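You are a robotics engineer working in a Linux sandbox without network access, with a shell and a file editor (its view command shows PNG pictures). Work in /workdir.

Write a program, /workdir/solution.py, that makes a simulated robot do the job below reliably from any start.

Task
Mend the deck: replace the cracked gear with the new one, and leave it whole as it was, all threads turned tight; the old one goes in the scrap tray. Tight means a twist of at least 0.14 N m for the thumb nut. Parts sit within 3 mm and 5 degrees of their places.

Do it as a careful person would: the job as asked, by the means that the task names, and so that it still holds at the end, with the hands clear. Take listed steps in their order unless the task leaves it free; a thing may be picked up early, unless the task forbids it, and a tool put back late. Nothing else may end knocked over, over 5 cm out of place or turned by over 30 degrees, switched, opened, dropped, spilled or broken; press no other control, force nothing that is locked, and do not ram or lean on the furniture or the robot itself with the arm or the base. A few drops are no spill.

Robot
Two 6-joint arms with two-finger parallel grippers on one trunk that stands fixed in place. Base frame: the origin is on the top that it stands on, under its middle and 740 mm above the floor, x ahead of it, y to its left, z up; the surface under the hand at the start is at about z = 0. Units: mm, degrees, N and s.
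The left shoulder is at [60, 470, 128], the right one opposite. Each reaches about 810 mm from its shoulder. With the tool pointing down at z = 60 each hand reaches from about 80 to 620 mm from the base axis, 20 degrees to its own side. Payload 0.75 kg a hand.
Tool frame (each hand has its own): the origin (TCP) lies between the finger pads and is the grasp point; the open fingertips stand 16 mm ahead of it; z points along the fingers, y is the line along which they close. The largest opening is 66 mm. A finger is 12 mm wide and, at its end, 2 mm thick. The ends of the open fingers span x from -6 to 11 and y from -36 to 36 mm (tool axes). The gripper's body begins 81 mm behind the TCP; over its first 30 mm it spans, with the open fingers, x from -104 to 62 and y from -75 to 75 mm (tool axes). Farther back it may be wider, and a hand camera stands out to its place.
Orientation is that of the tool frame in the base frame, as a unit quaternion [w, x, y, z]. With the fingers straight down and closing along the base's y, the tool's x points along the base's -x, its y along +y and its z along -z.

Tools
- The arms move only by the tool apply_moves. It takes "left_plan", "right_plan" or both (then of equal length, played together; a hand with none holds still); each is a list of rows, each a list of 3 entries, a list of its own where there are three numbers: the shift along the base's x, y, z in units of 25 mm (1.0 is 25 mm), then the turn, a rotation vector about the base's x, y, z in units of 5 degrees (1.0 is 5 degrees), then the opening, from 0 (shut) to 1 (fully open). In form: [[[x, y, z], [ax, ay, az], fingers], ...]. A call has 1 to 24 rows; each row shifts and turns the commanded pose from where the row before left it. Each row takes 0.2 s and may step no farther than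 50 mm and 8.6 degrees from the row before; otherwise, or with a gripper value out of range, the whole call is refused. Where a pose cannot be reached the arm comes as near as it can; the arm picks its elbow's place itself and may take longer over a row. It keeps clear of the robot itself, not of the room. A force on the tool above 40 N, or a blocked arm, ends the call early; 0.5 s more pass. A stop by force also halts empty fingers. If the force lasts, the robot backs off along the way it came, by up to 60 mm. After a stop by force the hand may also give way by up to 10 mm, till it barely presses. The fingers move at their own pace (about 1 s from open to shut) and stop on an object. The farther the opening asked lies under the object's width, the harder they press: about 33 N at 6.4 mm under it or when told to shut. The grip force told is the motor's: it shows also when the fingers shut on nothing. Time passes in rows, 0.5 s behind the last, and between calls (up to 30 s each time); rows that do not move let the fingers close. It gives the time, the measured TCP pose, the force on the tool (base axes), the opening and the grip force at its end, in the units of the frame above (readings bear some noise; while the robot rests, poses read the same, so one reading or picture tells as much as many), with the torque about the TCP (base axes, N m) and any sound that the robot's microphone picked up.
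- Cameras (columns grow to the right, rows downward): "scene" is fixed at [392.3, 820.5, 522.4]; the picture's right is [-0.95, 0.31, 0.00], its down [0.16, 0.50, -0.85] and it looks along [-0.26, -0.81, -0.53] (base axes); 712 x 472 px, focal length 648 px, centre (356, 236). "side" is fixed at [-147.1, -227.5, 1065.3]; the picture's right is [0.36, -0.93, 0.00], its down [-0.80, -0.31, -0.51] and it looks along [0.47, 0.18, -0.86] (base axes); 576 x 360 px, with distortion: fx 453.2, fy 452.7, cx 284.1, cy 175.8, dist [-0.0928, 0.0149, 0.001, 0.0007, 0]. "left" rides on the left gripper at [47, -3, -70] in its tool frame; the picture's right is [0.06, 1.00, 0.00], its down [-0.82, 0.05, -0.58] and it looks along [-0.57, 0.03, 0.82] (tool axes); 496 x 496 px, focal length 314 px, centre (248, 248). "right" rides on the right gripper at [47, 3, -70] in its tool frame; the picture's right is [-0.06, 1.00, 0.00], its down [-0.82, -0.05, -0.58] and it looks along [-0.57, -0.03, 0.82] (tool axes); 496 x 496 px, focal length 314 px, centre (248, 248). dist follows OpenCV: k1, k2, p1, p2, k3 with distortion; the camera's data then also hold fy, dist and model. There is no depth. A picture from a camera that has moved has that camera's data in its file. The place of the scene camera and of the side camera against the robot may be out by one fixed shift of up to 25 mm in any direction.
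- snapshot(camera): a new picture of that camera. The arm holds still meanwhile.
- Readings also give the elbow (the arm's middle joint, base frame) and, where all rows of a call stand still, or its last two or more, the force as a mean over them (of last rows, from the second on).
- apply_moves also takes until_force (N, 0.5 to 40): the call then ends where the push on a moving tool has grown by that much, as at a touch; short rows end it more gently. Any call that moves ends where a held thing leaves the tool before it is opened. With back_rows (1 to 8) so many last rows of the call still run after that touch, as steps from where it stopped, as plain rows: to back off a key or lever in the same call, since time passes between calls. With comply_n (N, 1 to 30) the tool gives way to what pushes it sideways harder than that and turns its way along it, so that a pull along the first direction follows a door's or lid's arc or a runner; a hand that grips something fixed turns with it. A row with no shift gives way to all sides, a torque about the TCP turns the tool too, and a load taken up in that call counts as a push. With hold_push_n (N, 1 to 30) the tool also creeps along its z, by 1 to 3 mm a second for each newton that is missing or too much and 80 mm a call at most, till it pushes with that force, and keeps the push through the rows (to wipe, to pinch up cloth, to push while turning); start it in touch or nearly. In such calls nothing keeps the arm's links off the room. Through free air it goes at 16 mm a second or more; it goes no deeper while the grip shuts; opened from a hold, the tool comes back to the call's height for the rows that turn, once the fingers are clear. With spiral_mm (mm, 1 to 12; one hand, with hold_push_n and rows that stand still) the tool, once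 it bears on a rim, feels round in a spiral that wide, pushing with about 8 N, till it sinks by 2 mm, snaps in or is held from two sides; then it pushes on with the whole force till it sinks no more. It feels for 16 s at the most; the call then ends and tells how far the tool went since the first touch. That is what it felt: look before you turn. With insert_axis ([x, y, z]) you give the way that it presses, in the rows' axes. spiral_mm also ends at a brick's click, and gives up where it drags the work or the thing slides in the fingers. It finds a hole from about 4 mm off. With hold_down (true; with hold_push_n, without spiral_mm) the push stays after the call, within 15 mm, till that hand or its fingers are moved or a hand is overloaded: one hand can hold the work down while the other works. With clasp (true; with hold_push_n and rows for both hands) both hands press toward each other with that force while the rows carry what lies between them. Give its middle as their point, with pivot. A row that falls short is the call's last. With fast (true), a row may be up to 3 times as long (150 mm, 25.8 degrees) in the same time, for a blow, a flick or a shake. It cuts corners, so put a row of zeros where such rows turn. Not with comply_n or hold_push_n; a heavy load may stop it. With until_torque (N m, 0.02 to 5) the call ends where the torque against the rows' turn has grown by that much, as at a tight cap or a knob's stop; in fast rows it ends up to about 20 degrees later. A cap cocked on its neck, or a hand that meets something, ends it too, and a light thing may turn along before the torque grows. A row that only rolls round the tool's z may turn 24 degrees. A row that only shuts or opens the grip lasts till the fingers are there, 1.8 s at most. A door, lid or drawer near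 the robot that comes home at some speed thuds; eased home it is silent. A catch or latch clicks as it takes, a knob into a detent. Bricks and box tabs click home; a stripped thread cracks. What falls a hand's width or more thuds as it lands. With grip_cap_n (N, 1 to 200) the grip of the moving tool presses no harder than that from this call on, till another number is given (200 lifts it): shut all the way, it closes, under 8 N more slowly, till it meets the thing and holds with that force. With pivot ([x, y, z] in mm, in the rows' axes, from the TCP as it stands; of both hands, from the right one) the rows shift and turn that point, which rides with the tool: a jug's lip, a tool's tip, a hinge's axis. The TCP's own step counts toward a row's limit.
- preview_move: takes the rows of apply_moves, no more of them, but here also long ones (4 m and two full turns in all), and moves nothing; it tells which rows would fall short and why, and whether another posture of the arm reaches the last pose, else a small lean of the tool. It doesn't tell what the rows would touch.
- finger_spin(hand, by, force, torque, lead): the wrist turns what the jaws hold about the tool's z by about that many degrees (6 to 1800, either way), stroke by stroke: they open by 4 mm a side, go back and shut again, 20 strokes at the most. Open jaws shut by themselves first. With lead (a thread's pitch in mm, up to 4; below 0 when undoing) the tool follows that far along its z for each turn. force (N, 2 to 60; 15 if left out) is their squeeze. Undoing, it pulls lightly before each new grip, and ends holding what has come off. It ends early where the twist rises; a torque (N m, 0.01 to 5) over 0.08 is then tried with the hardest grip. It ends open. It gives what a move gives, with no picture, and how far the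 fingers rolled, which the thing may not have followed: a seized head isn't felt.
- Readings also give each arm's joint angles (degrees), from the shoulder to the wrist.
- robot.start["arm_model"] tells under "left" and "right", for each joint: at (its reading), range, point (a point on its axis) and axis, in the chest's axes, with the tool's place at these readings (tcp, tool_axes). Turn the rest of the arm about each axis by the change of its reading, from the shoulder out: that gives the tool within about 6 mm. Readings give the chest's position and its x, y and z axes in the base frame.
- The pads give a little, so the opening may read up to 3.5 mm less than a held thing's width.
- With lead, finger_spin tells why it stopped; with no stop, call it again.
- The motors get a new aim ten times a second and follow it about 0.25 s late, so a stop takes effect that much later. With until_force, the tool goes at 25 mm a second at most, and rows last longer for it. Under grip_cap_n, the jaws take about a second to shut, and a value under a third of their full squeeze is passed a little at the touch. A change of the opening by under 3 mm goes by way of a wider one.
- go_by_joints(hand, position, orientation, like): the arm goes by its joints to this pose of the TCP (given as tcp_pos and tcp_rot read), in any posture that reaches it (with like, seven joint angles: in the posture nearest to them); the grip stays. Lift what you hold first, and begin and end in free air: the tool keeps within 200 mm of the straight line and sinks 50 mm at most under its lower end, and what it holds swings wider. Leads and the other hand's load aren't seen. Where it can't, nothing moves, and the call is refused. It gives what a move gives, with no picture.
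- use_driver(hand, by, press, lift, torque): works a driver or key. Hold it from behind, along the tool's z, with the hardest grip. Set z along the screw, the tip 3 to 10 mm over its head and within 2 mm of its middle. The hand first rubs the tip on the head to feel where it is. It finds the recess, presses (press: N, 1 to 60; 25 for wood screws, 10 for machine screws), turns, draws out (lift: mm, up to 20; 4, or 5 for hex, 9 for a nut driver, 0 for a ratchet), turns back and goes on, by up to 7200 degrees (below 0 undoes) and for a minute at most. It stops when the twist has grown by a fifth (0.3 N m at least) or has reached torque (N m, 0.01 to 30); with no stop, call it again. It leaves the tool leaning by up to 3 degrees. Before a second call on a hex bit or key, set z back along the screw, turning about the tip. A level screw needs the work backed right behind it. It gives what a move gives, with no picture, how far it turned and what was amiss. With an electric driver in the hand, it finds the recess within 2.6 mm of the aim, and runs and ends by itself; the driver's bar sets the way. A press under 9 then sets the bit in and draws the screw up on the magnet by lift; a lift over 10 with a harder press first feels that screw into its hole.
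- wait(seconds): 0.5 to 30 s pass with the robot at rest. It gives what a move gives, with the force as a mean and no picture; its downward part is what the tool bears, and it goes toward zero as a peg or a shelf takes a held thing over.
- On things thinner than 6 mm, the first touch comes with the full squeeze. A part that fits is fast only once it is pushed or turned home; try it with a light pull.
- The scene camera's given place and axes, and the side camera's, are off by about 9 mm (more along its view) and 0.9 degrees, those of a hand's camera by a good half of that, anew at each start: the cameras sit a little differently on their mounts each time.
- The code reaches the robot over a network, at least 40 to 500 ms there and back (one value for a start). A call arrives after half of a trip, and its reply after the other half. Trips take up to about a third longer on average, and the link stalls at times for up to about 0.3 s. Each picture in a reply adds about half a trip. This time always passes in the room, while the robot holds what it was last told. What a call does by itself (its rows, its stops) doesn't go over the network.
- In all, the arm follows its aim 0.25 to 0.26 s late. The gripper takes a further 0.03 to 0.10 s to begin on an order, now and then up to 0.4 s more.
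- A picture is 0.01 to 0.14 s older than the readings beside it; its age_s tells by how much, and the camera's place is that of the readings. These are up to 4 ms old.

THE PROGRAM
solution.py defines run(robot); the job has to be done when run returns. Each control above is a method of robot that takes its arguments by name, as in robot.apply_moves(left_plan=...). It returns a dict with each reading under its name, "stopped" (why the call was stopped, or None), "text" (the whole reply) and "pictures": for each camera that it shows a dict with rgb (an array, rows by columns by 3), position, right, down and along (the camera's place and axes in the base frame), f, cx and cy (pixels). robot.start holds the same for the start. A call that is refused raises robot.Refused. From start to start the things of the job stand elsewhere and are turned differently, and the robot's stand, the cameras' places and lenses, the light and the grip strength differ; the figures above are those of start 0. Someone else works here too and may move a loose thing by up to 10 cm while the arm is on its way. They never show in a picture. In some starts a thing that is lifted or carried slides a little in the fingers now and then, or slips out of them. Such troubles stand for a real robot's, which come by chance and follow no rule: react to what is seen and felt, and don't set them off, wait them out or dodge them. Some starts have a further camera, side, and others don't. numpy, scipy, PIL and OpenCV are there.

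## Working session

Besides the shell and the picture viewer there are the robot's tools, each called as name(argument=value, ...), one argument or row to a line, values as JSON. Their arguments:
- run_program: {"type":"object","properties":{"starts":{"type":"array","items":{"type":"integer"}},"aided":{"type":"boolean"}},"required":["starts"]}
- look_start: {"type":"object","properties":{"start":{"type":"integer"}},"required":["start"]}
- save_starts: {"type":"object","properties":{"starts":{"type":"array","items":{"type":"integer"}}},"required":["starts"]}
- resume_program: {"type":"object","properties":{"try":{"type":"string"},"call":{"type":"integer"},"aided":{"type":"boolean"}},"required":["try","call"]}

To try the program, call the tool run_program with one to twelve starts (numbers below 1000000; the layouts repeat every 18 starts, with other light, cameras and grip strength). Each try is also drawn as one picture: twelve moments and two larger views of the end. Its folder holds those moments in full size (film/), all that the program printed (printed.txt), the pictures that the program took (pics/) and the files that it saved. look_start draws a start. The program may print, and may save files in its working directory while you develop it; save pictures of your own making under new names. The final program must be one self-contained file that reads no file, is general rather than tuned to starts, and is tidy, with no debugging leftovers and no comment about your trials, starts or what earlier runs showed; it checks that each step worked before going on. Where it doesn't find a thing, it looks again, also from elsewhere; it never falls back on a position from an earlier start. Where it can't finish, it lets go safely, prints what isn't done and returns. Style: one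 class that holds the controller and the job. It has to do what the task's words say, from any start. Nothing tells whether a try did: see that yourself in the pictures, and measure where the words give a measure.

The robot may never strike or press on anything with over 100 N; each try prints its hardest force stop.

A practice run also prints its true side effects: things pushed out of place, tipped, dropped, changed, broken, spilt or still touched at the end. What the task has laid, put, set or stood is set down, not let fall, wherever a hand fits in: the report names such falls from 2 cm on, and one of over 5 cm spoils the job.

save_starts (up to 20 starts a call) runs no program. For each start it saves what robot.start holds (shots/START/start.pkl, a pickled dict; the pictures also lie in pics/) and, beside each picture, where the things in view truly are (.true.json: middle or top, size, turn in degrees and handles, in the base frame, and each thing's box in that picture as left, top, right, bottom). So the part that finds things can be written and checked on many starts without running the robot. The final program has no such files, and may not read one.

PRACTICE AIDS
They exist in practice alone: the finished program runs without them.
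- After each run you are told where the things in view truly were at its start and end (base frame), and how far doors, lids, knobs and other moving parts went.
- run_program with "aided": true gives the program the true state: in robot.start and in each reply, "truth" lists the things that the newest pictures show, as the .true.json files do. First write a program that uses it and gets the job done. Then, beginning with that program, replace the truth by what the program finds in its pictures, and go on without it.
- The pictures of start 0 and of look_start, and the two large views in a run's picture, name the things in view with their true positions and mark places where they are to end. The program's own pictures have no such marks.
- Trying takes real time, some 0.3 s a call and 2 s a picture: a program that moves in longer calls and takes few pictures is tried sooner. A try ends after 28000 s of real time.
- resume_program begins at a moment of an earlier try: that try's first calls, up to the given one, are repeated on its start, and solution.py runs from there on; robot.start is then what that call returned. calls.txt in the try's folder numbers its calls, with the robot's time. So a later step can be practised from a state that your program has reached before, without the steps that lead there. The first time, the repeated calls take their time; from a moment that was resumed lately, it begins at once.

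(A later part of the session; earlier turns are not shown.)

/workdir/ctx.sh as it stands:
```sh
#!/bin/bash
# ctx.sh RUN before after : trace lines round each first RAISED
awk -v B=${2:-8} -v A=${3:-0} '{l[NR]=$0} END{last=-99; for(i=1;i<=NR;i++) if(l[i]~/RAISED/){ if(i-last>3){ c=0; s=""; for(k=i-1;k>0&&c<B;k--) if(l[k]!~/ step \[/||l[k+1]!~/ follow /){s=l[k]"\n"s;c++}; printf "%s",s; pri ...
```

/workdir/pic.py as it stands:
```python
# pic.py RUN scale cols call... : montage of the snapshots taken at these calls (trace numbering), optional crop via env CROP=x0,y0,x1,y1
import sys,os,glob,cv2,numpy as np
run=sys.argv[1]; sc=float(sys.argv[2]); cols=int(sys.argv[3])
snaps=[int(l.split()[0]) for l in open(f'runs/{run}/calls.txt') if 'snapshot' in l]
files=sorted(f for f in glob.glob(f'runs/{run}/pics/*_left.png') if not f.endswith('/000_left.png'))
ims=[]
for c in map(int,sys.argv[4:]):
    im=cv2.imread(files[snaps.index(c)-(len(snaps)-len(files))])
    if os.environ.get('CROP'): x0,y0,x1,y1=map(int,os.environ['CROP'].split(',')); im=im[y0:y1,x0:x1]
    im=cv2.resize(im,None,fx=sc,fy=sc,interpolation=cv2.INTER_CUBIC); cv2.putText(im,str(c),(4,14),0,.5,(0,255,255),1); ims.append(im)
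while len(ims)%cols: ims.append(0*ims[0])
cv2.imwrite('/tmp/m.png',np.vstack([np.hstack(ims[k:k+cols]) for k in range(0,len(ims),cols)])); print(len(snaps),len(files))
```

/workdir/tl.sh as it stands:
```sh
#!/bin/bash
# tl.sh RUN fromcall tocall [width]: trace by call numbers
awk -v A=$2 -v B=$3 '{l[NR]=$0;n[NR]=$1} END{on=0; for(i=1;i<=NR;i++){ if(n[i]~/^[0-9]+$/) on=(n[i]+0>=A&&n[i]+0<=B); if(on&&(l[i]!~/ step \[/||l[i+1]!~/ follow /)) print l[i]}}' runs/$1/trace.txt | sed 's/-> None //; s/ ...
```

View /tmp/m.png

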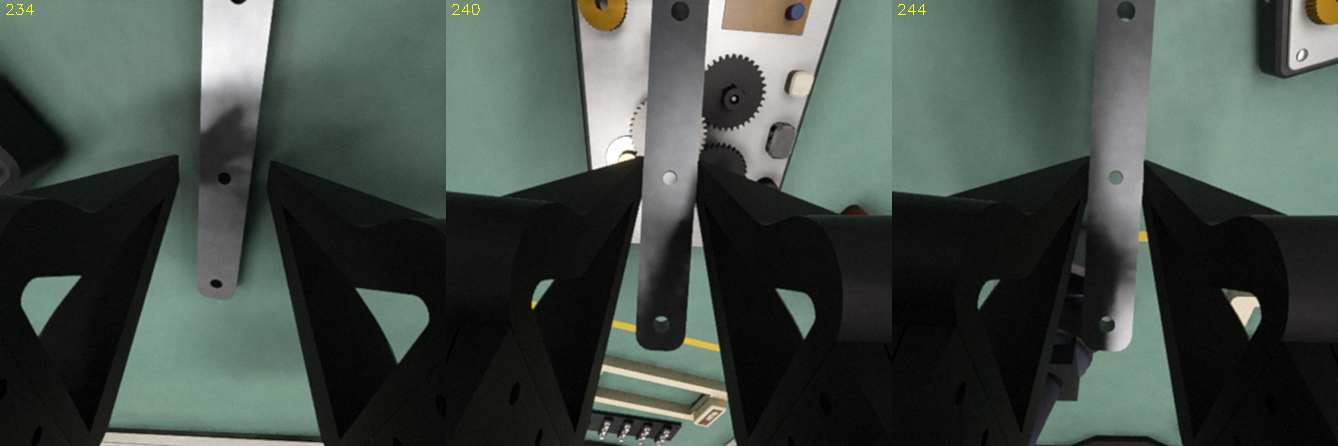

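```bash
cd /workdir && ./tl.sh 029_start36 209 240 150 | grep -v "fit_deck\|follow" | head -24; for s in 028_start35 028_start18 029_start19 029_start20 029_start21 029_start22 029_start23 029_start24 029_start33; do echo $s; awk '/insert/{if(buf~/w1[34]\./)printf "%s\n",buf; buf=""} /settle/{buf=""} / step .*foot/{s=$0; sub(/.*foot/,"",s); sub(/Tz[^ ]* /,"",s); gsub(/ /,"",s); buf=buf" "s}' runs/$s/trace.txt | cut -c1-200; done
```

```text
 209 t359 step [5] [116.58 264.06 84.11] foot 56.91 F[0.0, 0.1, 2.1] Tz0.01 w13.9
 209 t359 settle [116.8 263.92 83.98 3.37] 0.40 1.00 3 n2 miss [ 0.22 -0.14 -0.13 0.01 0.25 0.04]
 210 t362 step [10] [115.22 267.21 76.23] foot 49.04 F[0.8, 0.2, 0.6] Tz-0.01 w13.9
 211 t363 step [3] [115.72 265.11 75.89] foot 48.70 F[0.5, 0.0, 5.5] Tz-0.01 w13.9
 !! stopped in row 4 (left hand): the force on the tool passed its limit at 42 N (the readings are from after the stop); the commanded pose is now the
 212 t365 step RAISED the arm was stopped (stopped in row 4 (left hand): the force on the tool passed its limit at 42 N (the readings are from after t
 212 t365 insert RAISED the arm was stopped (stopped in row 4 (left hand): the force on the tool passed its limit at 42 N (the readings are from after
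== checkpoint t01 call 213 t 366
 214 t367 free_place new gear -> [ 4. 224. 0. 0. 0. 0.] 
 214 t367 easiest new gear [72] -> ns cost 0.0 w 13.7 at [ 3.43 223.16 27.2 ] yaw -103 lean [-0.09 0.06 -0. ]
 215 t371 carry [ 3.43 223.16 27.2 -102.82] 
 216 t371 see_held ns -> True [ -0.54 0.31 -27.19 -0.09 -1.52 -0.02]
 219 t376 step [3] [ 3.31 223. 27.63] foot 0.44 F[0.6, 0.1, 1.1] Tz-0.04 w13.9
 220 t378 step [3] [ 3.31 223.22 25.17] foot -2.03 F[-0.1, 0.5, 1.5] Tz0.0 w13.9
 221 t379 step [3] [ 3.56 223.42 23.07] foot -4.13 F[0.9, 0.1, 1.3] Tz-0.03 w13.9
 222 t380 step [3] [ 3.56 223.27 21.33] foot -5.87 F[-0.8, 0.4, 0.7] Tz0.0 w13.9
 223 t381 step [3] [ 3.38 222.77 19.94] foot -7.26 F[0.2, -0.9, 0.5] Tz-0.03 w13.9
 224 t382 step [3] [ 3.62 223.07 19.14] foot -8.06 F[1.8, 3.7, 15.7] Tz0.06 w13.9
 225 t384 step [4] [ 3.84 223.24 19.39] F[-0.3, 0.3, -1.5] Tz0.0 w13.9
 226 t385 set_fingers 23.70 [ 4.27 222.61 19.37]F[-0.6, -1.4, -1.9] Tz0.01 w23.8 g0.2
 226 t385 release 
 227 t386 set_down [ 3.43 223.16 27.2 -102.82] [ 4. 224. 0. 0. 0. 0.] 
 229 t388 find_deck 
 231 t391 locate ns new gear [115.43 264.11 33.04 0.03 -0.06 -86.72] [6] 
028_start35
 47.46F[4.2,-4.4,3.7]w13.7 45.42F[-0.5,-0.5,1.2]w13.7 36.79F[-0.3,-1.4,1.1]w13.7 32.64F[0.1,0.6,6.0]w13.7
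028_start18
 49.92F[-0.3,-1.2,6.1]w13.7 49.28F[1.1,1.1,3.1]w13.7 41.12F[1.1,-0.3,1.9]w13.7 31.59F[2.6,-1.2,2.4]w13.7
029_start19
 47.99F[2.3,-4.2,2.2]w13.6 45.80F[-0.9,1.0,1.5]w13.6 38.62F[0.2,-0.4,0.6]w13.6 33.61F[-1.6,4.8,13.7]w13.6
029_start20
 49.83F[1.7,-4.2,1.6]w13.7 47.51F[0.5,-0.6,1.1]w13.7 38.97F[-0.9,0.9,1.5]w13.7 32.06F[-0.6,0.6,6.3]w13.7
029_start21
 49.08F[1.2,-4.3,2.9]w13.5 44.68F[-0.6,0.5,1.1]w13.7 37.83F[-0.6,0.7,1.3]w13.7 32.17F[-1.2,0.5,2.1]w13.7
029_start22
 45.77F[2.3,-4.6,2.4]w13.7 42.49F[-0.2,-0.3,1.0]w13.7 34.03F[0.5,1.3,2.5]w13.7
029_start23
 46.91F[1.1,-5.2,2.6]w13.7 42.64F[-0.2,-0.5,0.8]w13.7 36.08F[-0.9,-0.6,1.1]w13.7 32.86F[-0.1,-0.3,8.5]w13.7
029_start24
 44.34F[4.1,-5.3,3.0]w13.6 39.61F[-0.9,-0.1,1.2]w13.6 33.30F[0.4,-1.3,1.0]w13.6
029_start33
 50.18F[3.4,-4.9,3.4]w13.7 48.32F[1.0,-1.7,1.6]w13.7 40.85F[1.3,-1.0,2.5]w13.7 32.14F[0.7,0.9,6.4]w13.7
```

```bash
cd /workdir && ./ctx.sh 029_start24 7 0 160; ./ctx.sh 029_start22 4 0 160;  ./ctx.sh 029_start21 14 0 190
```

```text
 40 t61 follow [3] to [ 385.44 41.88 66.18 -113.09] miss [-2.32 4.27 0.3 0.58 0.56 0.05] F[9.6, -16.5, -5.5] Tz-0.02 w17.4
 41 t62 step [1] [387.04 38.91 65.84] F[6.9, -11.9, -12.5] Tz-0.08 w17.4
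 42 t63 follow [3] to [ 382.8 45.7 65.84 -113.33] miss [-2.01 3.65 -0.03 0.5 0.49 -0.03] F[14.5, -19.9, -5.5] Tz-0.03 w17.4
 43 t64 step [1] [383.83 43.71 66.01] F[7.4, -12.1, -13.9] Tz-0.09 w17.4
 44 t65 follow [3] to [ 379.62 50.52 66.01 -113.44] miss [-3.4 5.18 0.07 0.69 0.5 0.03] F[15.9, -23.0, -3.5] Tz-0.09 w17.1
 45 t66 step [1] [382.24 46.59 65.91] F[9.2, -13.9, -15.5] Tz-0.06 w17.1
 !! stopped in row 3 (left hand): the arm was blocked; the commanded pose is now the measured one ['stopped in row 3 (left hand): the arm was blocked; the comma
 46 t67 step RAISED the arm was stopped (stopped in row 3 (left hand): the arm was blocked)
--
 296 t486 spots ns bridge [246.02 163.75 0.44 0. 0. -58.38] 150 -> [10] ['0.98', '0.88', '0.68']
 296 t486 seek_part ns bridge [246.02 163.75 0.44 0. 0. -58.38] 150 -> q1.00 n83 
 296 t486 confirm bridge -> True 
 296 t486 easiest bridge [540] -> ns cost 0.0 w 17.3 at [249.92 162.42 16.94] yaw -59 lean [0. 0. 0.]
 297 t487 follow [2] to [249.92 162.42 112. -58.57] miss [ 0.77 -0.42 1.27 -0.31 0.03 0.15] F[1.2, -2.4, -0.3] Tz-0.04 w31.6
 298 t489 follow [3] to [249.92 162.42 56.94 -58.57] miss [ 0.53 0.04 -1.48 0.07 0.14 0.27] F[0.7, -0.7, 0.9] Tz0.04 w31.6
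 299 t489 locate ns bridge [248.88 164.12 0.44 0. 0. 121.43] 
 299 t489 pick_up RAISED the bridge was lost from sight
--
 321 t537 settle [291.62 193.79 20.79 -55.12] 1.00 1.50 1.50 n2 miss [ 0.64 -0.62 0.14 -0.19 -0.06 0.09]
 322 t538 step [3] [291.21 193.57 18.13] F[-0.1, 1.2, 2.0] Tz-0.01 w31.6
 323 t540 step [3] [291.45 193.08 16.47] F[-0.3, 0.0, 0.5] Tz0.02 w31.6
 324 t541 set_fingers 0 [291.24 193.11 15.98]F[0.2, -0.4, 5.0] Tz-0.01 w17.4 g33.2
 324 t541 grip bridge [290.47 195.45 0.29 0.06 -0.04 124.88] [291.62 193.79 16.79 -55.12] 17.30 [ -2.36 0. -15.69 -0.08 0. -179.92] F[0.2, -0.4, 5.0] Tz-0.01 w1
 325 t542 follow [3] to [291.24 193.11 30.98 -55.2 ] miss [ 0.68 -0.75 4.54 -0.47 -0.41 -0.03] F[0.9, -0.3, -2.6] Tz0.0 w17.4
 325 t542 pick_up bridge 
 326 t544 step RAISED the bridge slipped out of the fingers
--
 347 t591 step [5] [289.25 194.78 21.46] F[0.0, 0.2, 1.3] Tz0.01 w30.7
 347 t591 settle [289.05 194.33 20.84 -55.88] 1.00 1.50 1.50 n1 miss [-0.21 -0.45 -0.63 -0.02 -0.05 -0.43]
 348 t592 step [3] [289. 195.44 16.59] F[0.1, 0.2, 1.0] Tz0.02 w30.7
 349 t593 set_fingers 0 [289.31 195.55 16.31]F[-1.9, -0.2, 7.6] Tz-0.06 w17.1 g33.5
 349 t593 grip bridge [287.91 196.01 0.34 0.1 -0.06 124.12] [289.05 194.33 16.84 -55.88] 17.30 [ -1.11 0.01 -15.98 -0.21 -0.14 179.72] F[-1.9, -0.2, 7.6] Tz-0.0
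 350 t595 follow [3] to [289.31 195.55 31.31 -55.6 ] miss [ 0.92 -1.66 3.36 -0.19 -0.07 0.26] F[0.1, 0.2, -3.1] Tz-0.02 w17.1
 350 t595 pick_up bridge 
 351 t597 step RAISED the bridge slipped out of the fingers
--
 140 t291 follow [6] to [108.25 105.98 107.88 -82.45] miss [ 0.85 1.86 -3.33 0.31 0.31 0.19] F[1.9, -2.9, -0.9] Tz0.02 w17.4
 140 t291 carry [108.25 105.98 16.42 -82.45] 
 141 t291 see_held ns -> True [ -2.17 0.17 -16.42 -0.06 0.21 -0.07]
 142 t294 follow [7] to [108.09 105.83 30.68 -82.45] miss [-0.44 -0.23 -1.95 0.57 0.03 -0.24] F[-0.2, -0.1, 1.6] Tz0.02 w17.4
 143 t295 step RAISED the bridge slipped out of the fingers
--
```

```bash
cd /workdir && grep -n "checkpoint" runs/029_start21/trace.txt | tr '\n' ' '; echo; ./tl.sh 029_start21 160 400 200 | grep "hunt\|seek_part\|locate\|confirm\|set_down\|easiest\|spots\|grip\|see_held" | head -40
```

```text
65:== checkpoint s01 call 24 t 46 66:== checkpoint s02 call 25 t 47 130:== checkpoint s03 call 77 t 166 192:== checkpoint s04 call 129 t 287 235:== checkpoint s05 call 154 t 327 424:== checkpoint t01 call 261 t 530 720:== checkpoint s06 call 441 t 915 777:== checkpoint s07 call 475 t 970 831:== checkpoint s08 call 506 t 1018 931:== checkpoint s09 call 582 t 1170 1021:== checkpoint s10 call 649 t 1305 1022:== checkpoint t02 call 650 t 1306 
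 163 t341 grip cracked gear [ 177.07 75.21 33.15 -0.09 0.08 -110.27] [178.99 74.51 54.65 -20.27] 13.70 [ -2.05 -0.01 -20.49 -0.18 -0.05 -0. ] F[0.4, 0.5, 6.7] Tz0.01 w13.7
 170 t352 spots ns scrap tray [382.66 -38.83 0.02 0.01 0. 1.71] 150 -> [30] ['0.76', '0.71', '0.70']
 170 t352 seek_part ns scrap tray [382.66 -38.83 0.02 0.01 0. 1.71] 150 -> q0.85 n28 
 170 t352 confirm scrap tray -> True 
 171 t352 see_held ns -> True [ -2.22 -0.02 -21.75 -0.12 0.91 0. ]
 171 t352 easiest cracked gear [72] -> ns cost 0.5 w 13.7 at [383.29 -39.8 27.2 ] yaw -73 lean [-1.1 -4.58 -0. ]
 178 t365 set_down [383.29 -39.8 27.2 -72.57] [383.45 -39.09 4.02 0. 0. 1.62] 
 178 t365 easiest cracked gear [4320] -> ns cost 2.5 w 13.7 at [382.86 -43.05 25.07] yaw -73 lean [-1.29 -4.83 0. ]
 180 t367 spots ns cracked gear [382.83 -42.03 2.45 0. 0. -72.72] 150 -> [2] ['0.32', '0.31']
 180 t367 seek_part ns cracked gear [382.83 -42.03 2.45 0. 0. -72.72] 150 
 180 t367 locate ns cracked gear [382.83 -42.03 2.45 0. 0. -72.72] 
 180 t367 confirm cracked gear -> False 
 188 t383 hunt cracked gear [382.83 -42.03 2.45] 90 -> q0.60 n152 merit 0.36 at [388.46 -46.47 9.11] tilt 2 [('cracked gear', [397.0, -39.0, 12.0], -161.0, 0)]
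 196 t402 hunt cracked gear [388.55 -46.15 1.12] 24 -> q0.53 n113 merit 0.30 at [385.61 -44.74 9.43] tilt 158 [('cracked gear', [397.0, -39.0, 12.0], -161.0, 0)]
 204 t419 hunt cracked gear [190.15 70.37 0. ] 90 -> q0.30 n67 merit 0.09 at [232.14 117.46 47.73] tilt 98 [('cracked gear', [397.0, -39.0, 12.0], -161.0, 0)]
 218 t444 spots ns cracked gear -> [0] []
 218 t444 spots ns cracked gear -> [0] []
 218 t444 spots ns cracked gear -> [0] []
 218 t444 spots ns cracked gear -> [0] []
 218 t444 spots ns cracked gear -> [2] ['0.32', '0.30']
 218 t444 spots ns cracked gear -> [3] ['0.32', '0.31', '0.31']
 218 t444 spots ns cracked gear -> [0] []
 226 t460 hunt cracked gear [ 153.22 -163.58 0. ] 90 -> q0.32 n68 merit 0.08 at [ 165.25 -155.46 13.77] tilt 118 [('cracked gear', [397.0, -39.0, 12.0], -161.0, 0)]
 235 t474 hunt cracked gear [ -6.75 -158.05 0. ] 90 -> q0.46 n96 merit 0.31 at [ -27.8 -157.55 17.01] tilt 102 [('cracked gear', [397.0, -39.0, 12.0], -161.0, 0)]
 244 t486 hunt cracked gear [ -27.93 -165.36 18.74] 24 -> q0.45 n92 merit 0.34 at [ -5.62 -157.79 19.35] tilt 102 [('cracked gear', [397.0, -39.0, 12.0], -161.0, 0)]
 252 t503 hunt cracked gear [ 289.9 -161.57 0. ] 90 -> q0.28 n54 merit 0.09 at [ 364.82 -165.95 20.83] tilt 72 [('cracked gear', [397.0, -39.0, 12.0], -161.0, 0)]
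 260 t523 hunt cracked gear [ 387.21 -160.06 0. ] 90 -> q0.38 n80 merit 0.09 at [ 409.58 -250.62 20.62] tilt 92 [('cracked gear', [397.0, -39.0, 12.0], -161.0, 0)]
 267 t540 locate ns cracked gear [ 177.28 75.21 33.09 -0.11 0.11 -110.34] [6] 
 270 t540 easiest cracked gear [1800] -> ns cost 8.6 w 39.5 at [ -2.99 -163.97 30.13] yaw -93 lean [15.11 -7.87 0. ]
 272 t546 spots ns cracked gear [ -5.49 -165.62 21.01 -101.63 -9.26 -6.07] 150 -> [0] []
 272 t546 seek_part ns cracked gear [ -5.49 -165.62 21.01 -101.63 -9.26 -6.07] 150 
 272 t546 locate ns cracked gear [ -5.49 -165.62 21.01 -101.63 -9.26 -6.07] 
 272 t546 confirm cracked gear -> False 
 280 t562 hunt cracked gear [ -5.49 -165.62 21.01] 90 -> q0.20 n39 merit 0.01 at [ -47.69 -157.41 20.04] tilt 74 [('cracked gear', [397.0, -39.0, 12.0], -161.0, 0)]
 288 t583 hunt cracked gear [190.33 70.36 0. ] 90 -> q0.34 n74 merit 0.07 at [232.02 117.67 47. ] tilt 98 [('cracked gear', [397.0, -39.0, 12.0], -161.0, 0)]
 303 t612 spots ns cracked gear -> [0] []
 303 t612 spots ns cracked gear -> [0] []
 303 t612 spots ns cracked gear -> [0] []
 303 t612 spots ns cracked gear -> [0] []
 303 t612 spots ns cracked gear -> [2] ['0.31', '0.30']
```

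```bash
cd /workdir && python3 pic.py 029_start21 0.9 3 180 182 186; ./tl.sh 029_start21 304 441 200 | grep "hunt\|confirm\|set_down\|grip\|RAISED" | cut -c1-150; grep -h "locate ns cracked\|seek_part ns cracked" runs/02[89]*/trace.txt | grep -v "\[6\]" | sed 's/  */ /g' | cut -c1-130 | head -24
```

```text
189 189
 311 t629 hunt cracked gear [ 154.29 -163.28 0. ] 90 -> q0.31 n67 merit 0.01 at [ 158.07 -155.52 12.84] tilt 119 [('cracked gear', [397.0, -39.0, 12.0
 319 t648 hunt cracked gear [ 292.98 -161.27 0. ] 90 -> q0.25 n53 merit 0.05 at [ 381.67 -158.17 11.72] tilt 130 [('cracked gear', [397.0, -39.0, 12.0
 327 t667 hunt cracked gear [ 393.71 -158.41 0. ] 90 -> q0.37 n77 merit 0.07 at [ 409.34 -246.26 21.28] tilt 91 [('cracked gear', [397.0, -39.0, 12.0]
 335 t686 hunt cracked gear [383.45 -39.09 0.02] 90 -> q0.51 n127 merit 0.41 at [387.93 -46.47 10.27] tilt 2 [('cracked gear', [397.0, -39.0, 12.0], -
 343 t705 hunt cracked gear [387.77 -46.27 2.28] 24 -> q0.53 n115 merit 0.31 at [385.95 -44.58 9.05] tilt 157 [('cracked gear', [397.0, -39.0, 12.0], 
 354 t729 grip cracked gear [388.77 -46.64 16.31 -61. ] [388.42 -46.77 23.97 -16.89] 39.50 [ -1.39 -0.41 -7.89 -3.46 -148.35 -12.38] F[-1.7, 3.8, 0.3]
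 357 t735 confirm scrap tray -> True 
 369 t752 set_down [384.73 -42.48 29.67 -72.58] [ 384.48 -40.81 4.02 -0. -0. -178.34] 
 377 t769 hunt cracked gear [385.18 -43.29 12.33] 90 -> q0.57 n144 merit 0.44 at [385.48 -40.84 9.85] tilt 2 [('cracked gear', [394.0, -33.0, 12.0], 1
 385 t788 hunt cracked gear [385.4 -40.57 1.86] 24 -> q0.55 n139 merit 0.44 at [385.6 -40.52 9.77] tilt 1 [('cracked gear', [394.0, -33.0, 12.0], 143.
 393 t805 hunt cracked gear [190.33 70.36 0. ] 90 -> q0.25 n55 merit 0.08 at [234.11 117.02 48.93] tilt 101 [('cracked gear', [394.0, -33.0, 12.0], 14
 415 t847 hunt cracked gear [ 156.34 -163.46 0. ] 90 -> q0.32 n71 merit 0.01 at [ 155.55 -155.58 12.7 ] tilt 118 [('cracked gear', [394.0, -33.0, 12.0
 424 t868 hunt cracked gear [ -1.57 -158.24 0. ] 90 -> q0.28 n55 merit 0.07 at [ 46.07 -169.41 18.99] tilt 75 [('cracked gear', [394.0, -33.0, 12.0], 
 432 t888 hunt cracked gear [ 295.03 -161.45 0. ] 90 -> q0.19 n39 merit 0.01 at [ 209.73 -154.76 16.69] tilt 120 [('cracked gear', [394.0, -33.0, 12.0
 440 t908 hunt cracked gear [ 396.41 -160.25 0. ] 90 -> q0.25 n52 merit 0.02 at [ 480.53 -161.24 17.91] tilt 107 [('cracked gear', [394.0, -33.0, 12.0
 230 t386 seek_part ns cracked gear [148.37 93.44 3.9 0. 0. -76.59] 150 -> None 
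 230 t386 locate ns cracked gear [148.37 93.44 3.9 0. 0. -76.59] -> [147.24 93.09 3.58 0. 0.01 -76.52] 
 164 t319 seek_part ns cracked gear [271.31 25.38 4.22 0. 0. -64.35] 150 -> None 
 164 t319 locate ns cracked gear [271.31 25.38 4.22 0. 0. -64.35] -> None 
 189 t334 seek_part ns cracked gear [307.63 -96.04 3.48 0. 0. -66.01] 150 -> None 
 189 t334 locate ns cracked gear [307.63 -96.04 3.48 0. 0. -66.01] -> [306.31 -93.5 3.11 0.01 0.02 -65.69] 
 172 t331 seek_part ns cracked gear [249.6 154.01 2.78 0. 0. -74.14] 150 -> None 
 172 t331 locate ns cracked gear [249.6 154.01 2.78 0. 0. -74.14] -> [246.71 154.44 2.38 -0. 0.02 -74.15] 
 180 t367 seek_part ns cracked gear [382.83 -42.03 2.45 0. 0. -72.72] 150 -> None 
 180 t367 locate ns cracked gear [382.83 -42.03 2.45 0. 0. -72.72] -> None 
 272 t546 seek_part ns cracked gear [ -5.49 -165.62 21.01 -101.63 -9.26 -6.07] 150 -> None 
 272 t546 locate ns cracked gear [ -5.49 -165.62 21.01 -101.63 -9.26 -6.07] -> None 
 346 t717 locate ns cracked gear [388.14 -46.8 16.42 -60.71] -> [388.77 -46.64 16.31 -61. ] 
 348 t719 locate ns cracked gear [388.77 -46.64 16.31 -61. ] -> None 
 203 t402 seek_part ns cracked gear [235.82 -95.56 3.18 0. 0. -72.57] 150 -> None 
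 203 t402 locate ns cracked gear [235.82 -95.56 3.18 0. 0. -72.57] -> [235.52 -95.2 3.01 -0. 0. -72.5 ] 
 188 t363 seek_part ns cracked gear [396.23 -12.69 2.67 0. 0. -55.27] 150 -> None 
 188 t363 locate ns cracked gear [396.23 -12.69 2.67 0. 0. -55.27] -> [395.62 -12.71 2.22 0. 0.02 -53.73] 
 248 t424 seek_part ns cracked gear [195.75 26.3 3.83 0. 0. -73.22] 150 -> None 
 248 t424 locate ns cracked gear [195.75 26.3 3.83 0. 0. -73.22] -> [195.64 26.86 3.48 -0.02 -0. -73.21] 
 170 t330 seek_part ns cracked gear [341.73 202.48 2.81 0. 0. -58.48] 150 -> None 
 170 t330 locate ns cracked gear [341.73 202.48 2.81 0. 0. -58.48] -> [341.59 202.99 2.73 0. 0. -58.48] 
 190 t330 seek_part ns cracked gear [150.09 89.72 2.82 0. 0. -76.54] 150 -> None 
 190 t330 locate ns cracked gear [150.09 89.72 2.82 0. 0. -76.54] -> [149.58 88.82 2.54 -0. 0. -76.53] 
```

View /tmp/m.png

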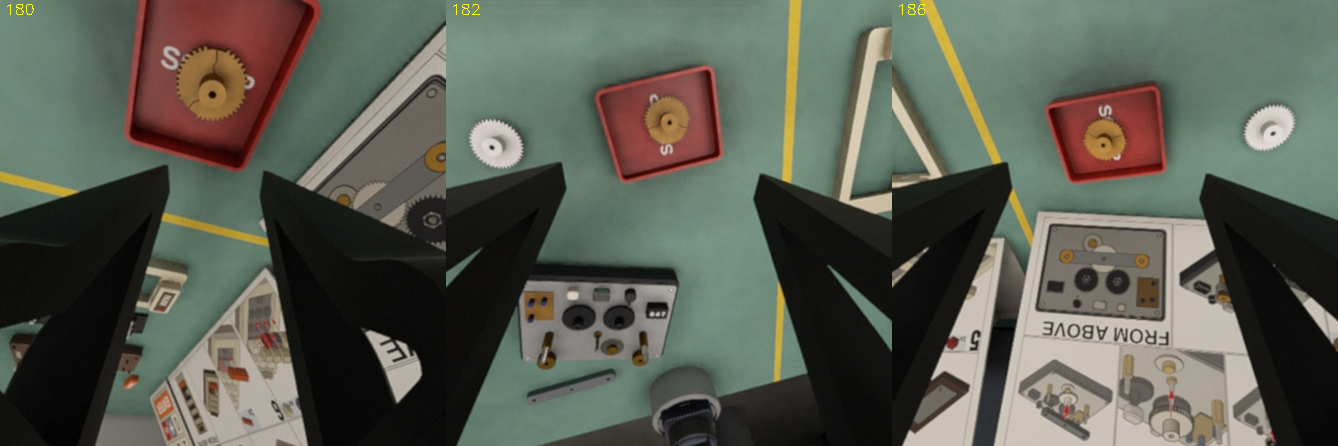

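```bash
cd /workdir && ./tl.sh 029_start36 191 209 200 | grep "locate\|seek_part\|grip\|see_held\|settle\|easiest"; grep -h "see_held" runs/02[89]*/trace.txt | awk '{gsub(/[\[\]]/," "); if($9<-19.5) printf "%s,%s,%s  ", $7,$9,$11} END{print ""}'; grep -c . /dev/null; grep snapshot runs/029_start36/calls.txt | awk '$1>190&&$1<220{printf "%s ",$1}'
```

```text
 191 t331 easiest new gear [4320] -> ns cost 9.2 w 13.7 at [366.81 336.43 19.31] yaw -154 lean [-0. 15. -0.]
 193 t337 seek_part ns new gear [369.37 337.66 -1.82 -0.01 0.01 2.65] 150 -> q0.95 n56 
 193 t337 easiest new gear [4320] -> ns cost 5.2 w 13.7 at [365.82 338.35 19.68] yaw 180 lean [0. 0. 0.]
 196 t341 locate ns new gear [367.82 338.35 -1.82 0. 0. -0.01] -> [366.38 338.58 -1.64 -0. -0. -0.42] 
 198 t342 locate ns new gear [366.38 338.58 -1.64 -0. -0. -0.42] -> [366.04 338.68 -1.52 -0. 0.02 -0.27] 
 199 t344 settle [364.05 338.69 23.98 179.73] 1.00 1.50 1.50 n1 miss [-0.32 -0.53 -0.07 -0.03 0.27 0.04]
 201 t346 grip new gear [366.04 338.68 -1.52 -0. 0.02 -0.27] [364.05 338.69 19.98 179.73] 13.70 [ -0.77 -0. -24.39 -0.07 -0.6 -0. ] F[-3.2, 1.8, 15.3] Tz0.01 w13.9
 205 t354 see_held ns -> True [ -0.89 0.22 -27.29 -0.11 -0.13 -0.01]
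 207 t356 see_held ns -> True [ -0.92 0.33 -27.2 -0.09 -0.06 -0.02]
 209 t359 settle [116.8 263.92 83.98 3.37] 0.40 1.00 3 n2 miss [ 0.22 -0.14 -0.13 0.01 0.25 0.04]
-2.29,-26.41,1.05  -0.21,-26.19,-0.95  -0.38,-26.13,-0.31  -2.45,-27.13,1.24  -5.31,-21.14,0.66  -5.27,-21.14,0.47  -2.76,-21.59,1.09  -3.51,-20.28,1.3  -3.58,-20.39,1.81  -3.03,-20.82,1.21  -1.42,-22.23,0.29  -1.36,-22.35,-0.15  -2.22,-21.75,0.91  -3.13,-22.3,0.06  -3.6,-22.87,2.37  -1.95,-25.15,1.02  -3.72,-20.43,1.13  -3.95,-20.7,2.53  -1.06,-23.26,0.21  -3.16,-20.72,0.63  -3.1,-20.66,0.28  -0.88,-22.86,0.65  -2.38,-23.74,0.27  -2.62,-23.78,1.31  -2.85,-23.7,2.29  -2.85,-23.67,2.18  -2.2,-22.81,1.23  -2.21,-22.,1.69  -2.22,-22.04,1.72  -1.96,-26.4,0.91  -0.89,-27.29,-0.13  -0.92,-27.2,-0.06  -0.54,-27.19,-1.52  -5.11,-21.24,2.08  -5.07,-21.28,1.91  -5.02,-21.28,1.63  -5.03,-21.32,1.77  -0.79,-20.23,-30.6  
0
193 196 198 205 207 216 
```

```bash
cd /workdir && ./tl.sh 029_start36 199 203 130; grep -h -B2 " grip " runs/02[89]*/trace.txt | awk '/ step /{s=$0; sub(/.*F/,"F",s); sub(/Tz.*/,"",s); z=$0; sub(/\] F.*/,"",z); n=split(z,a," "); zz=a[n]} / grip /{g=$0; sub(/\] [0-9.]+ ->.*/,"",g); n=split(g,a," "); split(s,f,","); printf "%s %.1f/%.0f | ", substr($4,1,2), zz-a[n-1], f[3]}'; echo; ./tl.sh 029_start22 143 165 150 | grep "hunt\|grip"
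```

```text
 199 t344 step [5] [364.37 339.22 24.05] F[1.3, -0.5, 1.2] Tz-0.02 w27.5
 199 t344 settle [364.05 338.69 23.98 179.73] 1.00 1.50 1.50 n1 miss [-0.32 -0.53 -0.07 -0.03 0.27 0.04]
 200 t345 step [3] [364.8 339.23 22.87] F[-2.8, 1.6, 13.4] Tz-0.04 w27.5
 201 t346 set_fingers 0 [365.03 339.21 22.86]F[-3.2, 1.8, 15.3] Tz0.01 w13.9 g33.8
 201 t346 grip new gear [366.04 338.68 -1.52 -0. 0.02 -0.27] [364.05 338.69 19.98 179.73] 13.70 [ -0.77 -0. -24.39 -0.07 -0.6 -0. 
 202 t347 follow [3] to [365.03 339.21 37.86 179.68] miss [ 2.75 -0.85 5.96 -0.28 -0.73 -0.04] F[-1.4, -0.1, -2.4] Tz-0.06 w13.9
 202 t347 pick_up new gear 
br 0.3/2 | th 0.4/1 | th 0.1/1 | th -0.4/1 | br 0.1/1 | cr -0.2/2 | ne 3.3/12 | br -0.1/1 | th 0.1/1 | th -0.0/1 | th 0.0/2 | th 0.7/1 | br 1.0/2 | cr -0.9/4 | ne 0.8/13 | br 0.0/1 | th -0.0/1 | th 0.8/3 | th 0.9/2 | th 0.4/1 | br 0.9/1 | cr -0.3/1 | ne 0.8/11 | br 0.9/1 | th -0.4/11 | th 0.3/0 | th -0.1/1 | th 0.4/1 | br 0.7/0 | cr -0.8/1 | ne 0.6/4 | br -0.1/1 | th -0.0/1 | th -0.0/1 | th 0.9/1 | th 0.2/-0 | br 0.7/0 | cr -1.0/2 | cr 0.0/1 | ne 0.6/2 | br -0.0/1 | th 0.4/7 | th 0.3/6 | th 0.3/1 | th 0.7/1 | br -0.3/1 | br 0.7/1 | cr -0.4/1 | ne 0.8/5 | br 0.1/2 | th 0.2/11 | th 0.0/5 | th 0.8/1 | th 0.2/1 | br 0.7/1 | cr 0.8/2 | ne 0.7/1 | br -0.4/1 | th -0.4/2 | th -1.0/6 | br 0.8/0 | br 0.6/0 | th 0.3/1 | th -0.2/1 | br -0.3/1 | cr 11.6/1 | ne 0.7/5 | br -0.3/0 | br -0.2/1 | br 0.4/1 | th 0.2/2 | th -0.2/2 | th -0.2/2 | th -0.2/1 | br 0.2/1 | cr 0.0/1 | ne 0.8/6 | br 0.9/1 | br 1.7/14 | th 0.9/2 | th 0.6/10 | br 0.8/1 | th -0.2/1 | th 0.7/1 | br -0.5/2 | cr -0.5/1 | ne 2.9/13 | ne 4.1/26 | br 0.5/0 | th 0.3/1 | th -0.6/1 | th 0.3/1 | 
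 158 t318 hunt bridge [108.54 106.06 32.63] 90 -> q0.80 n302 merit 0.78 at [108.73 107.84 5.06] tilt 9 [('gear bridge', [123.0, 109.0, 5.0], -78.0, 0)
```

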